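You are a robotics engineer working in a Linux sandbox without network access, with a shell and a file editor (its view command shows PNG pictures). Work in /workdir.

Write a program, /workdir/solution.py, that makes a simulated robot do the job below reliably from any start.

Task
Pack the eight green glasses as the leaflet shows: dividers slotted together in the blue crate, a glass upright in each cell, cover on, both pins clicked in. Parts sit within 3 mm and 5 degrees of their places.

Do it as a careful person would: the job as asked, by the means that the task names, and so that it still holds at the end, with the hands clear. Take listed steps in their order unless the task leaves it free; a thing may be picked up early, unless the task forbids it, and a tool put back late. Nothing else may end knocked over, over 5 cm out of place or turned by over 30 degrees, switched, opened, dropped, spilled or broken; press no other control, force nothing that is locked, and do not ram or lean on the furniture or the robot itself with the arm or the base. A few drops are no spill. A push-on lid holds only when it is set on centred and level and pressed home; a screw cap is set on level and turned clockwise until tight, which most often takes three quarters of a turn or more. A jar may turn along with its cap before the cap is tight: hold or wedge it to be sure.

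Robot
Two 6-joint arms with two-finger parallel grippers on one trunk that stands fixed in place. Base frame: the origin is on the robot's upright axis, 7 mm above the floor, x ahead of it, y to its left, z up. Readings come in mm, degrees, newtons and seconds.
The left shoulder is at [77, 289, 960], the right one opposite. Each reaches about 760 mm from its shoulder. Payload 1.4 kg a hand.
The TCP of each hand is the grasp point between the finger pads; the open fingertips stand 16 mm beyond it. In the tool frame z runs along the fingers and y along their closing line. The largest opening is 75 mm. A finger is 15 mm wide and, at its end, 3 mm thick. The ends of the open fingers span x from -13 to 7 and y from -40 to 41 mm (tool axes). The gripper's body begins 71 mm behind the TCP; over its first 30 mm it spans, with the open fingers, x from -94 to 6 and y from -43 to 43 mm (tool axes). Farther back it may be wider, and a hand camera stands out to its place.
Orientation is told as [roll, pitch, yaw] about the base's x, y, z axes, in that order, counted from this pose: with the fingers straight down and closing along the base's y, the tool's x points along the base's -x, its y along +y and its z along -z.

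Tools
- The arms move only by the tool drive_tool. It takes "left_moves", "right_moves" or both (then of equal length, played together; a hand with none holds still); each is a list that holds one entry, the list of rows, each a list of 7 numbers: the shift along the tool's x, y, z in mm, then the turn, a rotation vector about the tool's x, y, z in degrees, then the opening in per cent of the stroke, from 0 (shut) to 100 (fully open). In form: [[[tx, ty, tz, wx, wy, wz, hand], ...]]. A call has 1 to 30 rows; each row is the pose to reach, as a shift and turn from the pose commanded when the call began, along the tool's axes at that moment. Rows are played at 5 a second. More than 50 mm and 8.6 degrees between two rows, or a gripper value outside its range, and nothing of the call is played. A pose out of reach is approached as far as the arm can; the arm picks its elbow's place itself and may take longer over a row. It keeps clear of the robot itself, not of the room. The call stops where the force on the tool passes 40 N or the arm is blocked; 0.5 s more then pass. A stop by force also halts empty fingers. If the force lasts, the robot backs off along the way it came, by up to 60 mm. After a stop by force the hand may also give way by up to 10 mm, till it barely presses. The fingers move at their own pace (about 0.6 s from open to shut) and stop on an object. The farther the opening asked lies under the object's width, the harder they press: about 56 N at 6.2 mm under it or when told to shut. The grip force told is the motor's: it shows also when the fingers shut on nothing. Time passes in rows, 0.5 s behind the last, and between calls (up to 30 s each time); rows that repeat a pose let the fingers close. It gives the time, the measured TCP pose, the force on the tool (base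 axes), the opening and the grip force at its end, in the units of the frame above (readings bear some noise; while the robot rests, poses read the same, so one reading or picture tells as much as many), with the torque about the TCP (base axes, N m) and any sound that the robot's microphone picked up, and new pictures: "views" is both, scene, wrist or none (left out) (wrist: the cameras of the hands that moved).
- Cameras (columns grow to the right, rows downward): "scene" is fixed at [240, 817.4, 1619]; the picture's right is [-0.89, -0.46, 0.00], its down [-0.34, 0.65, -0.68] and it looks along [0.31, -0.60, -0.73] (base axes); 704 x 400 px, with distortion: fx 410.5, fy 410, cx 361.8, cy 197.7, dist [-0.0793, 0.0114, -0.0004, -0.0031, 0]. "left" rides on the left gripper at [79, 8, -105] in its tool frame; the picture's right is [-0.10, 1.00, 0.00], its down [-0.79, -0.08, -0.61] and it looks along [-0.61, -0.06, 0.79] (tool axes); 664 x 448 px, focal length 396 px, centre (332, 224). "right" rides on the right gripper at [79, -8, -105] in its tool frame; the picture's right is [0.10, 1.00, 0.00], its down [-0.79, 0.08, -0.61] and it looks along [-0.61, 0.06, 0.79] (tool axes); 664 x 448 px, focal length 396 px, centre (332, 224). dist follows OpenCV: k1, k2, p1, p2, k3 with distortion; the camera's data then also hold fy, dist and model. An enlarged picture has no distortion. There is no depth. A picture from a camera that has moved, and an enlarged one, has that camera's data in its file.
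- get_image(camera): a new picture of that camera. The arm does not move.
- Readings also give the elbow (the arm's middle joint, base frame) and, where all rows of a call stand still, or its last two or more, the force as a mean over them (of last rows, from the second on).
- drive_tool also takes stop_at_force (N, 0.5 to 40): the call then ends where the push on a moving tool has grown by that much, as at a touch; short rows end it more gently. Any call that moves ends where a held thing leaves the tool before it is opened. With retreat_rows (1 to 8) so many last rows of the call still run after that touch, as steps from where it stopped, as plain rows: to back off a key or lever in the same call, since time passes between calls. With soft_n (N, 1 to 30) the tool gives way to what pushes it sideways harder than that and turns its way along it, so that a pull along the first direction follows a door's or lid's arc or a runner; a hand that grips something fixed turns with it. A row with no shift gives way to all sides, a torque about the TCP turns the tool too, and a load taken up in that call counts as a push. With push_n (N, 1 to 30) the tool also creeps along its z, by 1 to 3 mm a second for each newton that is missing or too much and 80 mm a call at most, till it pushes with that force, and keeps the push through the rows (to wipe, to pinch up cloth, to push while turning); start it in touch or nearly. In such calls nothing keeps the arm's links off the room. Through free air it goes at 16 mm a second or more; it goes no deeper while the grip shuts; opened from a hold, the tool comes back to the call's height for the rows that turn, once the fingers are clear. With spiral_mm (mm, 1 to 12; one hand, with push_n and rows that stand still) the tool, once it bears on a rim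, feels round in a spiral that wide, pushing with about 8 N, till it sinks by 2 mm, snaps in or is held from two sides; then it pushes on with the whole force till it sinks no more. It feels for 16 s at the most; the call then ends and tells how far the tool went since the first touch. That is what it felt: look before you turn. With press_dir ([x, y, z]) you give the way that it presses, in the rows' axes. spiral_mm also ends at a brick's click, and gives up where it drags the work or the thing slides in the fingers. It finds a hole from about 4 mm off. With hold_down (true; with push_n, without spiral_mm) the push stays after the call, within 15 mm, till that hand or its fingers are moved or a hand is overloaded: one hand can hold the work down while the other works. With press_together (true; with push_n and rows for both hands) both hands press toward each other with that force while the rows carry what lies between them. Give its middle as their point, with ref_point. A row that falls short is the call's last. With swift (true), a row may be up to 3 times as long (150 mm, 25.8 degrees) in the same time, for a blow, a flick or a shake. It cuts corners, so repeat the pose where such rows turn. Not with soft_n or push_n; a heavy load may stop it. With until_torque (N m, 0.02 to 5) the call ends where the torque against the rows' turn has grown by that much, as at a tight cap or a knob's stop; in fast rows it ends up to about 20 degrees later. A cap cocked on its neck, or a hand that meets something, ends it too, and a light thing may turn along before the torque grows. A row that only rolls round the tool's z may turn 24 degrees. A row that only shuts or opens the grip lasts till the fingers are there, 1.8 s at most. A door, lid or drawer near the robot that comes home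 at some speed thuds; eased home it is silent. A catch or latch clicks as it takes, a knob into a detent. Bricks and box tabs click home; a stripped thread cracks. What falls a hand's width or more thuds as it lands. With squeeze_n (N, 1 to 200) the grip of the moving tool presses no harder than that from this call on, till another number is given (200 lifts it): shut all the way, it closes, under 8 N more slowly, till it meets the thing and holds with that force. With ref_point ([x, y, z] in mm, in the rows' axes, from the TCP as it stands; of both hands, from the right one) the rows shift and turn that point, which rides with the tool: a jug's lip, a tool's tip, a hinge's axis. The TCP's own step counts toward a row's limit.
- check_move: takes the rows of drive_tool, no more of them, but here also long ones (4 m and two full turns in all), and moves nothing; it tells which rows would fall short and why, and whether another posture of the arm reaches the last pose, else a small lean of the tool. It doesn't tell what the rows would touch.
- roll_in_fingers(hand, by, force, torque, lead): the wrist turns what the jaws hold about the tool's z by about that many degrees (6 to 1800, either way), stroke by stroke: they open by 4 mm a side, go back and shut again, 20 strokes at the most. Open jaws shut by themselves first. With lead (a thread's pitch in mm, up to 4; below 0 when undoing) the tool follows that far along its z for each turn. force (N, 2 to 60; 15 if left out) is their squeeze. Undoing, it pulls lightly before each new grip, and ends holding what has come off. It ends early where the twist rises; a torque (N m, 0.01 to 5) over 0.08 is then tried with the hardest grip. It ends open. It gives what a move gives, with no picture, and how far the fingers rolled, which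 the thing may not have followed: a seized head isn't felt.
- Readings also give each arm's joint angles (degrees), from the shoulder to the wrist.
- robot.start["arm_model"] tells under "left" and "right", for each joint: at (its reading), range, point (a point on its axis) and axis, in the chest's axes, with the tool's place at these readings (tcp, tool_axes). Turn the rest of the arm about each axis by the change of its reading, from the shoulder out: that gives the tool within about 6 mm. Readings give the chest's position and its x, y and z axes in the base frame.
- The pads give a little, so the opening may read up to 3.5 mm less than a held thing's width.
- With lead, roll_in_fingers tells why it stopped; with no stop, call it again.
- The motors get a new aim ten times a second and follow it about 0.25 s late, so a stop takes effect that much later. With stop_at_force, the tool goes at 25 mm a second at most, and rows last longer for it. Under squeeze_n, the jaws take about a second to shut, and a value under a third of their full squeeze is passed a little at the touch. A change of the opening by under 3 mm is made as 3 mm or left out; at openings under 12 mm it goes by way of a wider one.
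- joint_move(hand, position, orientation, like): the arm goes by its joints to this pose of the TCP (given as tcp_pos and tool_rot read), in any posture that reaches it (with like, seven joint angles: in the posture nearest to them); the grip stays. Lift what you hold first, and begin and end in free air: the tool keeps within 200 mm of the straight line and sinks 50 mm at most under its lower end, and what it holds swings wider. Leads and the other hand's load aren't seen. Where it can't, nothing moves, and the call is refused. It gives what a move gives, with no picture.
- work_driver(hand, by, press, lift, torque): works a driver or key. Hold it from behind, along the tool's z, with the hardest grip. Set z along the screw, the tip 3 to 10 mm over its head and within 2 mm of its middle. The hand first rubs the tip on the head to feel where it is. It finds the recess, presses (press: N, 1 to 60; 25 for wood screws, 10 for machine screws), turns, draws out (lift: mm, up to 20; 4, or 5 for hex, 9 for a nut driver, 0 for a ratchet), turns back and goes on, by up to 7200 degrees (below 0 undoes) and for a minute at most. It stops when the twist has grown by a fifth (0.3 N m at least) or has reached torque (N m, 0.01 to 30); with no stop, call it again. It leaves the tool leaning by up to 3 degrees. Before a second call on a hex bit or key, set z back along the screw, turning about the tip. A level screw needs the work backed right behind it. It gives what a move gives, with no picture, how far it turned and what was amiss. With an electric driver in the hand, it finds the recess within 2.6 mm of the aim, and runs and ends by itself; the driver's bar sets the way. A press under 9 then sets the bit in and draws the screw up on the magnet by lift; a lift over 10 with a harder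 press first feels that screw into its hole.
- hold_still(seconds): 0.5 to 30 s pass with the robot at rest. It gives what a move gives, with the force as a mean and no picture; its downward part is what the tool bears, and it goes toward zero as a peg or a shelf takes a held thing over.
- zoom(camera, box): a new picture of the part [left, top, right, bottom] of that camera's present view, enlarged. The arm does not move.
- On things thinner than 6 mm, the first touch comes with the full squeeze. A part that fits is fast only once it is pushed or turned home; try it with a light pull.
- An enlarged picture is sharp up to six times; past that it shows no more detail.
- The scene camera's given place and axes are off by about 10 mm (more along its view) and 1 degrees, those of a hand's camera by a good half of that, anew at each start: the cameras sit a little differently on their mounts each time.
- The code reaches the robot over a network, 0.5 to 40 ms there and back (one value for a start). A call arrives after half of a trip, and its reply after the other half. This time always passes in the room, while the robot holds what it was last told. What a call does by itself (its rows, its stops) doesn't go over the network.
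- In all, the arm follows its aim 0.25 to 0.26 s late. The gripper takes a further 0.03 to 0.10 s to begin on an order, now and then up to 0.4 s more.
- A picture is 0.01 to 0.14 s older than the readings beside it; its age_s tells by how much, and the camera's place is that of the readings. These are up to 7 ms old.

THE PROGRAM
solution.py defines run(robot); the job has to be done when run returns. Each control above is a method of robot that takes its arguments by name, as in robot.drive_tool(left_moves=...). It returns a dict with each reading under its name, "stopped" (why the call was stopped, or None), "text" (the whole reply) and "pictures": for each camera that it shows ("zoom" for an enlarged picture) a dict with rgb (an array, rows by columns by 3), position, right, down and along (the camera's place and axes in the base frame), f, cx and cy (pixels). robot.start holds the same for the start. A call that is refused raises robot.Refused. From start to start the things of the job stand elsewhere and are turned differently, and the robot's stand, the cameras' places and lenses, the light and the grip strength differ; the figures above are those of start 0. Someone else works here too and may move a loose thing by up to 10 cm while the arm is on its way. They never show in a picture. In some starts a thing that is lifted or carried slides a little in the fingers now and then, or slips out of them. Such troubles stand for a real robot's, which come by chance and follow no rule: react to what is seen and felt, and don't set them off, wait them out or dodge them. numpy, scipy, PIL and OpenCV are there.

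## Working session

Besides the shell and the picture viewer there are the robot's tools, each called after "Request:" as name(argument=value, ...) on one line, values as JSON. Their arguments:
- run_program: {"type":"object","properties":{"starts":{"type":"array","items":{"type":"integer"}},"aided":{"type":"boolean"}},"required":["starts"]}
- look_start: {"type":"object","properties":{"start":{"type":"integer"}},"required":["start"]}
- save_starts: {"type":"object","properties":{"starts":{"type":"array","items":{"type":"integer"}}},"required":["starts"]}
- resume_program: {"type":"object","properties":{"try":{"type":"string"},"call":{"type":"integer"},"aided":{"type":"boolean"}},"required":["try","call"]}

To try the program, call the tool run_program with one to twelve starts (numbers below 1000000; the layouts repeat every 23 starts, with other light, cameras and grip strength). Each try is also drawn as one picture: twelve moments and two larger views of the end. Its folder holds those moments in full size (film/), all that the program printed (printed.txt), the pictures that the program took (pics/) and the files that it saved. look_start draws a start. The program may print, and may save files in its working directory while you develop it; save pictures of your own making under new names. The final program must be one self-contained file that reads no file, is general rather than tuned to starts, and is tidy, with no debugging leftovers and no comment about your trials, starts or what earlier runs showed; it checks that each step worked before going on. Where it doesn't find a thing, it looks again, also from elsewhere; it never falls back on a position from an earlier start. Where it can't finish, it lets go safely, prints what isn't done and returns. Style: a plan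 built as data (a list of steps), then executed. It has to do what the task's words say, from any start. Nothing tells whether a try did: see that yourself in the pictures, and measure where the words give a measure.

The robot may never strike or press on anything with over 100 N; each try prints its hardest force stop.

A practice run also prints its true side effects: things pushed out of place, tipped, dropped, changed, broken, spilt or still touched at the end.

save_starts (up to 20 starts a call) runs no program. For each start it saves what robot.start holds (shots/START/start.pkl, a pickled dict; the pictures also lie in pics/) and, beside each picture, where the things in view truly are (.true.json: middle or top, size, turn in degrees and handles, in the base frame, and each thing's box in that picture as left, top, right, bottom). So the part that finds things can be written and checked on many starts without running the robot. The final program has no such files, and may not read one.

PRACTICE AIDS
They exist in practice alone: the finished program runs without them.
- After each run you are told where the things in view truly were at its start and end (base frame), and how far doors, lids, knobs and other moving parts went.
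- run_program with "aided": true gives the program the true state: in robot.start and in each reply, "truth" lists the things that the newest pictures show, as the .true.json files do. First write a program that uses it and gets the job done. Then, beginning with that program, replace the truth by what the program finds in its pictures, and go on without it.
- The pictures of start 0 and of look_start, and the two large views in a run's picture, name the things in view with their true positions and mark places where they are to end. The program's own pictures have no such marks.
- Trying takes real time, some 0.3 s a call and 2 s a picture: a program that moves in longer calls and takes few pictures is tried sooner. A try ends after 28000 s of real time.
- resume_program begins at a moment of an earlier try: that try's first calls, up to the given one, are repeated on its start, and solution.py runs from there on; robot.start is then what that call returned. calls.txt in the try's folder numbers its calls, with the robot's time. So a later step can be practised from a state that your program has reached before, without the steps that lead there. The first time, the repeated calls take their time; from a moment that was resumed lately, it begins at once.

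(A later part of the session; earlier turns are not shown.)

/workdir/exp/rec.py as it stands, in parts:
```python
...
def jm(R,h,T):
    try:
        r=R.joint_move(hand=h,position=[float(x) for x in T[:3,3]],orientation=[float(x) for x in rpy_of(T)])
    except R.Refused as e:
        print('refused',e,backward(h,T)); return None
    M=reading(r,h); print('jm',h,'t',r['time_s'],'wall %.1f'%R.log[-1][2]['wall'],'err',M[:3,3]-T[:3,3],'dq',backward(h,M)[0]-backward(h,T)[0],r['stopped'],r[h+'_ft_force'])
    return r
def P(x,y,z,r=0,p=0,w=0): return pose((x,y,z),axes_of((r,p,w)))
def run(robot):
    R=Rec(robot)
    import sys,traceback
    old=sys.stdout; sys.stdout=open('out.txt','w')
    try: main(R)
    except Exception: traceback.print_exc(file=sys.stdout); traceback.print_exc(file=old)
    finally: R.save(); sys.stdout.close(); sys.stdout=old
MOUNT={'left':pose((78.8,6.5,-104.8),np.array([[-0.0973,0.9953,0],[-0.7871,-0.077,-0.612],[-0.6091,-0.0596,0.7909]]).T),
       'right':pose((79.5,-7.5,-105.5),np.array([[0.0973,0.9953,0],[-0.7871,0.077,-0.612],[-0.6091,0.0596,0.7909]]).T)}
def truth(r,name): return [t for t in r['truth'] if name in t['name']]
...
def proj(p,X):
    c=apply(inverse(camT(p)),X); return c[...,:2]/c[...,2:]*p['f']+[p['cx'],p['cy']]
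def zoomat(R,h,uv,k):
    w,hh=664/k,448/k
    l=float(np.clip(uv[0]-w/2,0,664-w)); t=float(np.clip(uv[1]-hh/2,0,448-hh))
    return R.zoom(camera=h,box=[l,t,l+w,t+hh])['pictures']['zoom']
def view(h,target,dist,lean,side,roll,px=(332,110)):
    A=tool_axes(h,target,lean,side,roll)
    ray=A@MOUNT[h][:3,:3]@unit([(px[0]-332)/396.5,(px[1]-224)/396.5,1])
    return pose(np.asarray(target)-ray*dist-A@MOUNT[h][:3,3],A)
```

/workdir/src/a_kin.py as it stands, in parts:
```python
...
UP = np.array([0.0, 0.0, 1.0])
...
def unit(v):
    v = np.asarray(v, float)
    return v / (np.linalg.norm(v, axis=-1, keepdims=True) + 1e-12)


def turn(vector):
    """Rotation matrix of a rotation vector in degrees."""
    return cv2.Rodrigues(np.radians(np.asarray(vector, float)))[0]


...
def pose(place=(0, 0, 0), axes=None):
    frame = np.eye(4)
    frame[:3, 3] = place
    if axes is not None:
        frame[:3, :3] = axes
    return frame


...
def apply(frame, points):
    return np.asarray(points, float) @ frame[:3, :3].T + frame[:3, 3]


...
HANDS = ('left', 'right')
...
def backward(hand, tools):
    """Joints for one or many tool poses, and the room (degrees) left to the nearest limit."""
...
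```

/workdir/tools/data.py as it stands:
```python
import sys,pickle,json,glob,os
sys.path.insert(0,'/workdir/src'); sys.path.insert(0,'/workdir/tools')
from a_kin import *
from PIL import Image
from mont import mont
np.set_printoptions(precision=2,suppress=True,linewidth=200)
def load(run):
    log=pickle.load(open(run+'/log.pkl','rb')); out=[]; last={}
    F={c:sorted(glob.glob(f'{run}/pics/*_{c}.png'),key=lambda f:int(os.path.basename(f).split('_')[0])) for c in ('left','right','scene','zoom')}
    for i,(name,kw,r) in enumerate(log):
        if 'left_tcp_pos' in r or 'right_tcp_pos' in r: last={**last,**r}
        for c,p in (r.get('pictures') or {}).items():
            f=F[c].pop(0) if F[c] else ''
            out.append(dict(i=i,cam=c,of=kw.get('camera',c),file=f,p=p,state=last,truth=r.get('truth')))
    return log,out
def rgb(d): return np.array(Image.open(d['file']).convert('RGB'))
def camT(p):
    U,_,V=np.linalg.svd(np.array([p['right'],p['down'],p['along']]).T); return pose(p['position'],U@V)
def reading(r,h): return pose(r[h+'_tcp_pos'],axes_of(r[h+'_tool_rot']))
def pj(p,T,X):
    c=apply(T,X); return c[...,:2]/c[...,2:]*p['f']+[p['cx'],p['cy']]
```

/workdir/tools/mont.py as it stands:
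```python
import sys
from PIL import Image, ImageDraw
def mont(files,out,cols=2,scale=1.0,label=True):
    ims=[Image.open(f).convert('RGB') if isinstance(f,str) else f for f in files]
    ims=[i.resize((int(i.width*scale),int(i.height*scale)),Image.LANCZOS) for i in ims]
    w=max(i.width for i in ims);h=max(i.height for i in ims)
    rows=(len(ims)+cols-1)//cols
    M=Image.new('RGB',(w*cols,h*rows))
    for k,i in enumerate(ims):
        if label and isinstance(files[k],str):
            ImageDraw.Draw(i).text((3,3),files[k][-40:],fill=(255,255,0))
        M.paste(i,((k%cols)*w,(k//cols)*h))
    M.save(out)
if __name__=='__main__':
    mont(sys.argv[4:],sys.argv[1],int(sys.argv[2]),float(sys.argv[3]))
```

```bash
cd /workdir
python3 - <<'E'
import sys; sys.path.insert(0,'tools')
from data import *
for s,pts in ((3,[(421,312),(361,351),(201,194)]),(2,[(566,197),(541,177),(354,311),(398,352)]),(12,[(414,318),(360,362),(165,224)])):
    p=pickle.load(open(f'shots/{s}/start.pkl','rb'))['pictures']['scene']
    K=np.array([[p['f'],0,p['cx']],[0,p['fy'],p['cy']],[0,0,1]])
    u=cv2.undistortPoints(np.array(pts,float)[:,None],K,np.array(p['dist'],float))[:,0]
    d=np.c_[u,np.ones(len(u))]@camT(p)[:3,:3].T
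    print(p['position']+d*((893-p['position'][2])/d[:,2:]))
E
cat >> exp/rec.py <<'E'
def plan_view(h,target,dist,direction,qnow,px=(332,130),zmin=850,rng=None):
    best=None
    ray=MOUNT[h][:3,:3]@unit([(px[0]-332)/396.5,(px[1]-224)/396.5,1])
    for off,az in [(0,0)]+[(o,a) for o in (12,24,36) for a in range(0,360,45)]:
        d=turn(off*np.array([np.cos(np.radians(az)),np.sin(np.radians(az)),0]))@unit(direction)
        A0=Rotation.align_vectors([-d],[ray])[0].as_matrix()
        for roll in range(0,360,15):
            A=turn(d*roll)@A0
            T=pose(np.asarray(target)+d*dist-A@MOUNT[h][:3,3],A)
            q,room=backward(h,T)
            X=apply(T,[(0,0,16),(-94,40,-71),(-94,-40,-71),(110,0,-130),(-44,0,-166)])
            if room>4 and X[:,2].min()>zmin-16 and not ((X[:,0]<175)&(X[:,2]<960)).any() and X[:,0].max()<560 and X[:,0].min()>130:
                c=off+.05*np.abs(q-qnow).max()+(rng.uniform(0,10) if rng else 0)
                if best is None or c<best[0]: best=(c,T)
    return best and best[1]
E
cat > exp/e6.py <<'E'
def main(R):
    rng=np.random.default_rng(int(abs(R.start['left_tcp_pos'][0])*10))
    park={'left':P(200,500,960,0,0,50),'right':P(200,-500,960,0,0,-50)}
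    for h in HANDS: jm(R,h,park[h])
    tr=R.get_image(camera='scene')
    c=np.array(truth(tr,'blue glass crate')[0]['centre'])
    def shot(h,X,dist,d,k=0,**kw):
        T=plan_view(h,X,dist,d,backward(h,reading(R.last,h))[0],**kw)
        if T is None: print('no view',h,X,dist,d); return
        if jm(R,h,T):
            R.hold_still(seconds=0.5)
            p=R.get_image(camera=h)['pictures'][h]
            if k: zoomat(R,h,proj(p,X),k)
    def grip(h,g): R.drive_tool(**{h+'_moves':[[[0,0,0,0,0,0,g]]*3]})
    def rd(m):
        a=rng.uniform(0,6.28);o=np.radians(rng.uniform(m/2,m)); return np.array([np.sin(o)*np.cos(a),np.sin(o)*np.sin(a),np.cos(o)])
    for h,s in (('left',1),('right',-1)):
        grip(h,0)
        for X in ((450,0),(540,s*250),(330,s*280),(400,s*520)): shot(h,(*X,740),440,UP,px=(332,170))
        shot(h,c,260,(-.3,s*.3,1))
        for g in (30,65,100): grip(h,g); R.get_image(camera=h)
        for k in range(9): shot(h,c,rng.uniform(240,360),rd(40),rng=rng)
        if h=='left':
            for t in truth(tr,'long div')+truth(tr,'short div')[:2]+truth(tr,'cover'):
                shot(h,t['centre'],260,rd(35),rng=rng)
            shot(h,t['centre'],330,UP)
        else:
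            G=truth(tr,'dessert'); m=np.mean([g['centre'] for g in G],0)
            for d in ((0,0,1),(-.45,.3,1),(-.3,-.45,1)): shot(h,m,350,d)
            for t in sorted(G,key=lambda t:-t['tilt'])[:3]: shot(h,t['centre'],220,rd(35),rng=rng)
            for t in truth(tr,'pin'): shot(h,t['centre'],240,rd(25),k=3,rng=rng)
        jm(R,h,park[h])
    R.get_image(camera='scene')
E
cat src/a_kin.py exp/rec.py exp/e6.py > solution.py; (sleep 100; top -b -n 1 | head -15 > /tmp/top.txt) > /dev/null 2>&1 &
```

```text
[[ 115.12 -490.87  893.  ]
 [ -85.53 -476.4   893.  ]
 [ -53.54  393.03  893.  ]]
[[ -65.72 -371.23  893.  ]
 [  55.4  -408.87  893.  ]
 [ 126.19  488.93  893.  ]
 [ -46.48  500.44  893.  ]]
[[ 109.5  -457.34  893.  ]
 [ -83.88 -434.03  893.  ]
 [-106.8   372.08  893.  ]]
```

Request:
run_program(starts=[1,4,6,7,11,13,14,15], aided=true)

```text
start 1: the program ran to its end; ended at 111 s after 142 calls; force stops 0; side effects: none; picture: runs/009_start1/film.png
truly, at the start (base frame, mm): blue glass crate middle [477.0, -85.0, 755.0], turned 0.0 degrees; long divider middle [543.0, 263.0, 760.0], turned -7.0 degrees; short divider middle [622.0, 296.0, 760.0], turned -7.0 degrees; short divider middle [473.0, 313.0, 760.0], turned -7.0 degrees; short divider middle [553.0, 346.0, 760.0], turned -7.0 degrees; green dessert glass middle [560.0, -362.0, 773.0], turned -97.0 degrees; green dessert glass middle [584.0, -269.0, 765.0], turned 145.0 degrees; green dessert glass middle [536.0, -539.0, 773.0], turned 131.0 degrees; green dessert glass middle [461.0, -257.0, 765.0], turned 115.0 degrees; green dessert glass middle [482.0, -379.0, 773.0], turned -119.0 degrees; green dessert glass middle [451.0, -517.0, 773.0], turned -2.0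 degrees; green dessert glass middle [401.0, -343.0, 773.0], turned -97.0 degrees; green dessert glass middle [392.0, -423.0, 773.0], turned -97.0 degrees; clear crate cover middle [517.0, 118.0, 773.0], turned 5.0 degrees; red locking pin middle [316.0, -344.0, 744.0], turned 169.0 degrees; red locking pin middle [276.0, -366.0, 742.0], turned 137.0 degrees
truly, at the end (base frame, mm): blue glass crate middle [477.0, -85.0, 755.0], turned 0.0 degrees; long divider middle [543.0, 263.0, 760.0], turned -7.0 degrees; short divider middle [622.0, 296.0, 760.0], turned -7.0 degrees; short divider middle [473.0, 313.0, 760.0], turned -7.0 degrees; short divider middle [553.0, 346.0, 760.0], turned -7.0 degrees; green dessert glass middle [560.0, -362.0, 773.0], turned -97.0 degrees; green dessert glass middle [584.0, -269.0, 765.0], turned 145.0 degrees; green dessert glass middle [536.0, -539.0, 773.0], turned 131.0 degrees; green dessert glass middle [461.0, -257.0, 765.0], turned 115.0 degrees; green dessert glass middle [488.0, -434.0, 763.0], turned 175.0 degrees; green dessert glass middle [451.0, -517.0, 773.0], turned -2.0 degrees; green dessert glass middle [401.0, -343.0, 773.0], turned -97.0 degrees; green dessert glass middle [392.0, -423.0, 773.0], turned -97.0 degrees; clear crate cover middle [517.0, 118.0, 773.0], turned 5.0 degrees; red locking pin middle [316.0, -344.0, 744.0], turned 169.0 degrees; red locking pin middle [276.0, -366.0, 742.0], turned 137.0 degrees

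start 4: the program ran to its end; ended at 105 s after 139 calls; force stops 0; side effects: none; picture: runs/009_start4/film.png
truly, at the start (base frame, mm): blue glass crate middle [397.0, 205.0, 762.0], turned 55.0 degrees; long divider middle [308.0, 545.0, 767.0], turned 14.0 degrees; short divider middle [370.0, 605.0, 767.0], turned 14.0 degrees; short divider middle [225.0, 568.0, 767.0], turned 14.0 degrees; short divider middle [287.0, 627.0, 767.0], turned 14.0 degrees; green dessert glass middle [562.0, -17.0, 780.0], turned -76.0 degrees; green dessert glass middle [582.0, -95.0, 780.0], turned -76.0 degrees; green dessert glass middle [632.0, -188.0, 780.0], turned 104.0 degrees; green dessert glass middle [482.0, 15.0, 777.0], turned -3.0 degrees; green dessert glass middle [504.0, -115.0, 780.0], turned -76.0 degrees; green dessert glass middle [524.0, -192.0, 780.0], turned -76.0 degrees; green dessert glass middle [327.0, -90.0, 776.0], turned -179.0 degrees; green dessert glass middle [385.0, -152.0, 780.0], turned -79.0 degrees; clear crate cover middle [332.0, 452.0, 779.0], turned 14.0 degrees; red locking pin middle [466.0, -207.0, 769.0], turned -76.0 degrees; red locking pin middle [405.0, -69.0, 756.0], turned 91.0 degrees
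truly, at the end (base frame, mm): blue glass crate middle [397.0, 205.0, 762.0], turned 55.0 degrees; long divider middle [308.0, 545.0, 767.0], turned 14.0 degrees; short divider middle [370.0, 605.0, 767.0], turned 14.0 degrees; short divider middle [225.0, 568.0, 767.0], turned 14.0 degrees; short divider middle [287.0, 627.0, 767.0], turned 14.0 degrees; green dessert glass middle [562.0, -17.0, 780.0], turned -76.0 degrees; green dessert glass middle [582.0, -95.0, 780.0], turned -76.0 degrees; green dessert glass middle [632.0, -188.0, 780.0], turned 104.0 degrees; green dessert glass middle [482.0, 15.0, 777.0], turned -3.0 degrees; green dessert glass middle [504.0, -115.0, 780.0], turned -76.0 degrees; green dessert glass middle [524.0, -192.0, 780.0], turned -76.0 degrees; green dessert glass middle [327.0, -90.0, 776.0], turned -179.0 degrees; green dessert glass middle [385.0, -152.0, 780.0], turned -79.0 degrees; clear crate cover middle [332.0, 452.0, 779.0], turned 14.0 degrees; red locking pin middle [466.0, -207.0, 769.0], turned -76.0 degrees; red locking pin middle [405.0, -69.0, 756.0], turned 91.0 degrees

start 6: the program ran to its end; ended at 117 s after 145 calls; force stops 0; side effects: none; picture: runs/009_start6/film.png
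truly, at the start (base frame, mm): blue glass crate middle [488.0, 59.0, 754.0], turned 176.0 degrees; long divider middle [562.0, 354.0, 759.0], turned -9.0 degrees; short divider middle [643.0, 384.0, 759.0], turned -9.0 degrees; short divider middle [494.0, 407.0, 759.0], turned -9.0 degrees; short divider middle [575.0, 437.0, 759.0], turned -9.0 degrees; green dessert glass middle [513.0, -258.0, 772.0], turned -103.0 degrees; green dessert glass middle [495.0, -336.0, 772.0], turned -103.0 degrees; green dessert glass middle [529.0, -424.0, 770.0], turned -90.0 degrees; green dessert glass middle [459.0, -181.0, 768.0], turned 174.0 degrees; green dessert glass middle [417.0, -319.0, 772.0], turned -103.0 degrees; green dessert glass middle [407.0, -409.0, 772.0], turned -80.0 degrees; green dessert glass middle [374.0, -203.0, 772.0], turned -100.0 degrees; green dessert glass middle [271.0, -225.0, 770.0], turned -52.0 degrees; clear crate cover middle [547.0, 259.0, 772.0], turned -9.0 degrees; red locking pin middle [277.0, -336.0, 749.0], turned -107.0 degrees; red locking pin middle [343.0, -284.0, 749.0], turned -40.0 degrees
truly, at the end (base frame, mm): blue glass crate middle [488.0, 59.0, 754.0], turned 176.0 degrees; long divider middle [562.0, 354.0, 759.0], turned -9.0 degrees; short divider middle [643.0, 384.0, 759.0], turned -9.0 degrees; short divider middle [494.0, 407.0, 759.0], turned -9.0 degrees; short divider middle [575.0, 437.0, 759.0], turned -9.0 degrees; green dessert glass middle [513.0, -258.0, 772.0], turned -103.0 degrees; green dessert glass middle [495.0, -336.0, 772.0], turned -103.0 degrees; green dessert glass middle [529.0, -424.0, 770.0], turned -90.0 degrees; green dessert glass middle [459.0, -181.0, 768.0], turned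 174.0 degrees; green dessert glass middle [417.0, -319.0, 772.0], turned -103.0 degrees; green dessert glass middle [407.0, -409.0, 772.0], turned -80.0 degrees; green dessert glass middle [374.0, -203.0, 772.0], turned -100.0 degrees; green dessert glass middle [271.0, -225.0, 770.0], turned -52.0 degrees; clear crate cover middle [547.0, 259.0, 772.0], turned -9.0 degrees; red locking pin middle [277.0, -336.0, 749.0], turned -107.0 degrees; red locking pin middle [343.0, -284.0, 749.0], turned -40.0 degrees

start 7: the program ran to its end; ended at 109 s after 142 calls; force stops 0; side effects: none; picture: runs/009_start7/film.png
truly, at the start (base frame, mm): blue glass crate middle [469.0, 109.0, 754.0], turned 6.0 degrees; long divider middle [420.0, 432.0, 759.0], turned 5.0 degrees; short divider middle [491.0, 481.0, 759.0], turned 5.0 degrees; short divider middle [342.0, 467.0, 759.0], turned 5.0 degrees; short divider middle [413.0, 516.0, 759.0], turned 5.0 degrees; green dessert glass middle [569.0, -84.0, 764.0], turned 140.0 degrees; green dessert glass middle [595.0, -243.0, 772.0], turned -78.0 degrees; green dessert glass middle [650.0, -317.0, 772.0], turned 155.0 degrees; green dessert glass middle [451.0, -81.0, 764.0], turned 82.0 degrees; green dessert glass middle [524.0, -229.0, 772.0], turned 13.0 degrees; green dessert glass middle [508.0, -336.0, 772.0], turned 175.0 degrees; green dessert glass middle [422.0, -197.0, 772.0], turned -78.0 degrees; green dessert glass middle [439.0, -276.0, 772.0], turned -78.0 degrees; clear crate cover middle [429.0, 336.0, 772.0], turned 5.0 degrees; red locking pin middle [363.0, -235.0, 749.0], turned 115.0 degrees; red locking pin middle [444.0, -325.0, 749.0], turned 17.0 degrees
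truly, at the end (base frame, mm): blue glass crate middle [469.0, 109.0, 754.0], turned 6.0 degrees; long divider middle [420.0, 432.0, 759.0], turned 5.0 degrees; short divider middle [491.0, 481.0, 759.0], turned 5.0 degrees; short divider middle [342.0, 467.0, 759.0], turned 5.0 degrees; short divider middle [413.0, 516.0, 759.0], turned 5.0 degrees; green dessert glass middle [569.0, -84.0, 764.0], turned 140.0 degrees; green dessert glass middle [595.0, -243.0, 772.0], turned -78.0 degrees; green dessert glass middle [650.0, -317.0, 772.0], turned 155.0 degrees; green dessert glass middle [451.0, -81.0, 764.0], turned 82.0 degrees; green dessert glass middle [524.0, -229.0, 772.0], turned 13.0 degrees; green dessert glass middle [508.0, -336.0, 772.0], turned 175.0 degrees; green dessert glass middle [422.0, -198.0, 772.0], turned -81.0 degrees; green dessert glass middle [439.0, -276.0, 772.0], turned -78.0 degrees; clear crate cover middle [429.0, 336.0, 772.0], turned 5.0 degrees; red locking pin middle [361.0, -236.0, 749.0], turned -169.0 degrees; red locking pin middle [443.0, -323.0, 749.0], turned 94.0 degrees

start 11: the program ran to its end; ended at 105 s after 136 calls; force stops 0; side effects: none; picture: runs/009_start11/film.png
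truly, at the start (base frame, mm): blue glass crate middle [513.0, 107.0, 757.0], turned 171.0 degrees; long divider middle [441.0, 444.0, 762.0], turned 16.0 degrees; short divider middle [501.0, 505.0, 762.0], turned 16.0 degrees; short divider middle [357.0, 463.0, 762.0], turned 16.0 degrees; short divider middle [418.0, 524.0, 762.0], turned 16.0 degrees; green dessert glass middle [597.0, -62.0, 767.0], turned -62.0 degrees; green dessert glass middle [683.0, -255.0, 775.0], turned -80.0 degrees; green dessert glass middle [727.0, -116.0, 772.0], turned -147.0 degrees; green dessert glass middle [594.0, -143.0, 775.0], turned -78.0 degrees; green dessert glass middle [611.0, -221.0, 775.0], turned -78.0 degrees; green dessert glass middle [457.0, -275.0, 773.0], turned 90.0 degrees; green dessert glass middle [456.0, -166.0, 775.0], turned 14.0 degrees; green dessert glass middle [532.0, -238.0, 775.0], turned -78.0 degrees; clear crate cover middle [468.0, 352.0, 775.0], turned 16.0 degrees; red locking pin middle [514.0, -143.0, 752.0], turned -23.0 degrees; red locking pin middle [469.0, -363.0, 744.0], turned -146.0 degrees
truly, at the end (base frame, mm): blue glass crate middle [513.0, 107.0, 757.0], turned 171.0 degrees; long divider middle [441.0, 444.0, 762.0], turned 16.0 degrees; short divider middle [501.0, 505.0, 762.0], turned 16.0 degrees; short divider middle [357.0, 463.0, 762.0], turned 16.0 degrees; short divider middle [418.0, 524.0, 762.0], turned 16.0 degrees; green dessert glass middle [597.0, -62.0, 767.0], turned -62.0 degrees; green dessert glass middle [683.0, -255.0, 775.0], turned -80.0 degrees; green dessert glass middle [727.0, -116.0, 772.0], turned -147.0 degrees; green dessert glass middle [594.0, -143.0, 775.0], turned -78.0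 degrees; green dessert glass middle [611.0, -221.0, 775.0], turned -78.0 degrees; green dessert glass middle [456.0, -166.0, 775.0], turned 14.0 degrees; green dessert glass middle [532.0, -238.0, 775.0], turned -78.0 degrees; clear crate cover middle [468.0, 352.0, 775.0], turned 16.0 degrees; red locking pin middle [514.0, -143.0, 752.0], turned -23.0 degrees; red locking pin middle [469.0, -363.0, 744.0], turned -146.0 degrees; divider board middle [449.0, 415.0, 744.0], turned -74.0 degrees

start 13: the program ran to its end; ended at 104 s after 133 calls; force stops 0; side effects: none; picture: runs/009_start13/film.png
truly, at the start (base frame, mm): blue glass crate middle [484.0, 236.0, 756.0], turned 149.0 degrees; long divider middle [420.0, 583.0, 761.0], turned 15.0 degrees; short divider middle [336.0, 605.0, 761.0], turned 15.0 degrees; short divider middle [398.0, 665.0, 761.0], turned 15.0 degrees; green dessert glass middle [596.0, 2.0, 774.0], turned -79.0 degrees; green dessert glass middle [632.0, -68.0, 774.0], turned 55.0 degrees; green dessert glass middle [627.0, -155.0, 774.0], turned -79.0 degrees; green dessert glass middle [526.0, 10.0, 774.0], turned 27.0 degrees; green dessert glass middle [551.0, -87.0, 774.0], turned 21.0 degrees; green dessert glass middle [549.0, -171.0, 774.0], turned -79.0 degrees; green dessert glass middle [410.0, 1.0, 774.0], turned 38.0 degrees; green dessert glass middle [433.0, -93.0, 774.0], turned -170.0 degrees; clear crate cover middle [444.0, 490.0, 773.0], turned 15.0 degrees; red locking pin middle [395.0, -195.0, 744.0], turned 130.0 degrees; red locking pin middle [431.0, -194.0, 763.0], turned -79.0 degrees; glass board middle [519.0, -95.0, 745.0], turned -79.0 degrees
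truly, at the end (base frame, mm): blue glass crate middle [484.0, 236.0, 756.0], turned 149.0 degrees; long divider middle [420.0, 583.0, 761.0], turned 15.0 degrees; short divider middle [482.0, 643.0, 761.0], turned 15.0 degrees; short divider middle [336.0, 605.0, 761.0], turned 15.0 degrees; short divider middle [398.0, 665.0, 761.0], turned 15.0 degrees; green dessert glass middle [596.0, 2.0, 774.0], turned -79.0 degrees; green dessert glass middle [632.0, -68.0, 774.0], turned 55.0 degrees; green dessert glass middle [627.0, -155.0, 774.0], turned -79.0 degrees; green dessert glass middle [526.0, 10.0, 774.0], turned 27.0 degrees; green dessert glass middle [551.0, -87.0, 774.0], turned 21.0 degrees; green dessert glass middle [549.0, -171.0, 774.0], turned -79.0 degrees; green dessert glass middle [410.0, 1.0, 774.0], turned 38.0 degrees; green dessert glass middle [402.0, -123.0, 774.0], turned 107.0 degrees; clear crate cover middle [444.0, 490.0, 773.0], turned 15.0 degrees; red locking pin middle [395.0, -195.0, 744.0], turned 130.0 degrees; red locking pin middle [431.0, -194.0, 763.0], turned -79.0 degrees

start 14: the program ran to its end; ended at 109 s after 139 calls; force stops 0; side effects: none; picture: runs/009_start14/film.png
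truly, at the start (base frame, mm): blue glass crate middle [425.0, 174.0, 765.0], turned 117.0 degrees; long divider middle [403.0, 535.0, 770.0], turned 12.0 degrees; short divider middle [468.0, 592.0, 770.0], turned 12.0 degrees; short divider middle [321.0, 561.0, 770.0], turned 12.0 degrees; short divider middle [386.0, 617.0, 770.0], turned 12.0 degrees; green dessert glass middle [614.0, -34.0, 783.0], turned -77.0 degrees; green dessert glass middle [632.0, -112.0, 783.0], turned -77.0 degrees; green dessert glass middle [650.0, -190.0, 783.0], turned -77.0 degrees; green dessert glass middle [536.0, -53.0, 783.0], turned -77.0 degrees; green dessert glass middle [554.0, -131.0, 783.0], turned -77.0 degrees; green dessert glass middle [572.0, -208.0, 783.0], turned -77.0 degrees; green dessert glass middle [458.0, -71.0, 783.0], turned -77.0 degrees; green dessert glass middle [386.0, -127.0, 781.0], turned -156.0 degrees; clear crate cover middle [423.0, 441.0, 783.0], turned 12.0 degrees; red locking pin middle [525.0, -246.0, 760.0], turned -71.0 degrees; red locking pin middle [481.0, -140.0, 760.0], turned 155.0 degrees
truly, at the end (base frame, mm): blue glass crate middle [425.0, 174.0, 765.0], turned 117.0 degrees; long divider middle [403.0, 535.0, 770.0], turned 12.0 degrees; short divider middle [468.0, 592.0, 770.0], turned 12.0 degrees; short divider middle [321.0, 561.0, 770.0], turned 12.0 degrees; short divider middle [386.0, 617.0, 770.0], turned 12.0 degrees; green dessert glass middle [614.0, -34.0, 783.0], turned -77.0 degrees; green dessert glass middle [632.0, -112.0, 783.0], turned -77.0 degrees; green dessert glass middle [650.0, -190.0, 783.0], turned -77.0 degrees; green dessert glass middle [538.0, -52.0, 783.0], turned -77.0 degrees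; green dessert glass middle [554.0, -131.0, 783.0], turned -77.0 degrees; green dessert glass middle [572.0, -208.0, 783.0], turned -77.0 degrees; green dessert glass middle [443.0, -122.0, 773.0], turned -21.0 degrees; green dessert glass middle [386.0, -127.0, 781.0], turned -156.0 degrees; clear crate cover middle [423.0, 441.0, 783.0], turned 12.0 degrees; red locking pin middle [525.0, -246.0, 760.0], turned -71.0 degrees; red locking pin middle [481.0, -140.0, 760.0], turned 155.0 degrees

start 15: the program ran to its end; ended at 103 s after 127 calls; force stops 0; side effects: none; picture: runs/009_start15/film.png
truly, at the start (base frame, mm): blue glass crate middle [538.0, -241.0, 762.0], turned 144.0 degrees; long divider middle [614.0, 148.0, 767.0], turned -13.0 degrees; short divider middle [696.0, 172.0, 767.0], turned -13.0 degrees; short divider middle [550.0, 206.0, 767.0], turned -13.0 degrees; short divider middle [633.0, 230.0, 767.0], turned -13.0 degrees; green dessert glass middle [586.0, -461.0, 780.0], turned -103.0 degrees; green dessert glass middle [568.0, -539.0, 780.0], turned -103.0 degrees; green dessert glass middle [409.0, -368.0, 778.0], turned -98.0 degrees; green dessert glass middle [515.0, -431.0, 780.0], turned -157.0 degrees; green dessert glass middle [490.0, -520.0, 780.0], turned -103.0 degrees; green dessert glass middle [472.0, -598.0, 780.0], turned -103.0 degrees; green dessert glass middle [316.0, -545.0, 777.0], turned -78.0 degrees; green dessert glass middle [412.0, -502.0, 780.0], turned -103.0 degrees; clear crate cover middle [592.0, 54.0, 780.0], turned -13.0 degrees; red locking pin middle [560.0, -598.0, 757.0], turned -12.0 degrees; red locking pin middle [310.0, -481.0, 749.0], turned 16.0 degrees
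truly, at the end (base frame, mm): blue glass crate middle [537.0, -231.0, 762.0], turned 141.0 degrees; long divider middle [614.0, 148.0, 767.0], turned -13.0 degrees; short divider middle [696.0, 172.0, 767.0], turned -13.0 degrees; short divider middle [550.0, 206.0, 767.0], turned -13.0 degrees; short divider middle [633.0, 230.0, 767.0], turned -13.0 degrees; green dessert glass middle [586.0, -461.0, 780.0], turned -103.0 degrees; green dessert glass middle [568.0, -539.0, 780.0], turned -103.0 degrees; green dessert glass middle [409.0, -368.0, 778.0], turned -98.0 degrees; green dessert glass middle [515.0, -431.0, 780.0], turned -157.0 degrees; green dessert glass middle [490.0, -520.0, 780.0], turned -103.0 degrees; green dessert glass middle [523.0, -576.0, 770.0], turned -65.0 degrees; green dessert glass middle [316.0, -545.0, 777.0], turned -78.0 degrees; green dessert glass middle [412.0, -502.0, 780.0], turned -103.0 degrees; clear crate cover middle [592.0, 54.0, 780.0], turned -13.0 degrees; red locking pin middle [739.0, -794.0, 749.0], turned -24.0 degrees; red locking pin middle [310.0, -481.0, 749.0], turned 16.0 degrees
```

```bash
cd /workdir; cat /tmp/top.txt | head -12; grep -v "^jm" runs/009*/out.txt | cut -c1-150 | head -20
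```

```text
top - 23:13:41 up 32 min,  0 users,  load average: 0.12, 0.12, 0.11
Tasks: 113 total, 1 running, 112 sleep, 0 d-sleep, 0 stopped, 0 zombie
%Cpu(s): 14.0 us,  9.3 sy,  0.0 ni, 67.4 id,  0.0 wa,  0.0 hi,  0.0 si,  9.3 st 
MiB Mem :   3984.7 total,   3158.9 free,    726.0 used,    320.1 buff/cache     
MiB Swap:      0.0 total,      0.0 free,      0.0 used.   3258.7 avail Mem 

  PID USER      PR  NI    VIRT    RES    SHR S  %CPU  %MEM     TIME+ COMMAND
 1772 agent     20   0  405640  93756  47280 S  29.7   2.3   0:01.11 python3.13
    1 root      10 -10   75284  20676   9976 S   4.9   0.5   0:09.53 process_a+
 1727 agent     20   0   19168  15444   8684 S   4.9   0.4   0:00.44 python3.13
 1730 agent     20   0  405636  94292  47296 S   4.9   2.3   0:01.57 python3.13
    2 root      20   0       0      0      0 S   0.0   0.0   0:00.00 kthreadd
runs/009_start1/out.txt:no view left [622.0, 296.0, 760.0] 260 [ 0.37 -0.18  0.91]
runs/009_start11/out.txt:no view right [513. 107. 757.] 328.7265080353627 [ 0.53 -0.16  0.83]
runs/009_start11/out.txt:no view right [727.0, -116.0, 772.0] 220 [ 0.17 -0.26  0.95]
runs/009_start11/out.txt:no view right [597.0, -62.0, 767.0] 220 [0.34 0.4  0.85]
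runs/009_start13/out.txt:no view right [484. 236. 756.] 291.9157447287111 [-0.17  0.41  0.9 ]
runs/009_start13/out.txt:no view right [484. 236. 756.] 316.9430292586528 [-0.23  0.48  0.84]
runs/009_start13/out.txt:no view right [632.0, -68.0, 774.0] 220 [-0.29 -0.14  0.94]
runs/009_start13/out.txt:no view right [627.0, -155.0, 774.0] 220 [ 0.37 -0.01  0.93]
runs/009_start14/out.txt:no view right [425. 174. 765.] 290.7149510828216 [0.11 0.59 0.8 ]
runs/009_start14/out.txt:no view right [632.0, -112.0, 783.0] 220 [ 0.38 -0.4   0.83]
runs/009_start15/out.txt:no view left [ 538. -241.  762.] 307.7669138106069 [-0.06 -0.49  0.87]
runs/009_start15/out.txt:no view left [ 538. -241.  762.] 257.9817693512315 [-0.36 -0.5   0.79]
runs/009_start15/out.txt:no view left [ 538. -241.  762.] 351.69348299385126 [ 0.23 -0.43  0.87]
runs/009_start15/out.txt:no view left [ 538. -241.  762.] 254.6024377312416 [-0.03 -0.34  0.94]
runs/009_start15/out.txt:no view left [ 538. -241.  762.] 300.2996144791374 [0.44 0.42 0.8 ]
runs/009_start15/out.txt:no view left [696.0, 172.0, 767.0] 260 [-0.4   0.22  0.89]
runs/009_start4/out.txt:no view right [397. 205. 762.] 309.5469722393859 [0.26 0.49 0.83]
runs/009_start4/out.txt:no view right [397. 205. 762.] 261.0482344690857 [0.2  0.55 0.81]
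runs/009_start7/out.txt:no view right [650.0, -317.0, 772.0] 220 [-0.22 -0.35  0.91]
```

```bash
cd /workdir
python3 - <<'E'
import sys; sys.path.insert(0,'tools')
from data import *
F=[]
for s in (7,14):
    log,ds=load(f'runs/009_start{s}')
    for h in HANDS: F+=[d['file'] for d in ds if d['cam']==h and d['i']>0][:4]
mont(F,'view/a.png',4,.6)
E
```

```text
(no output)
```

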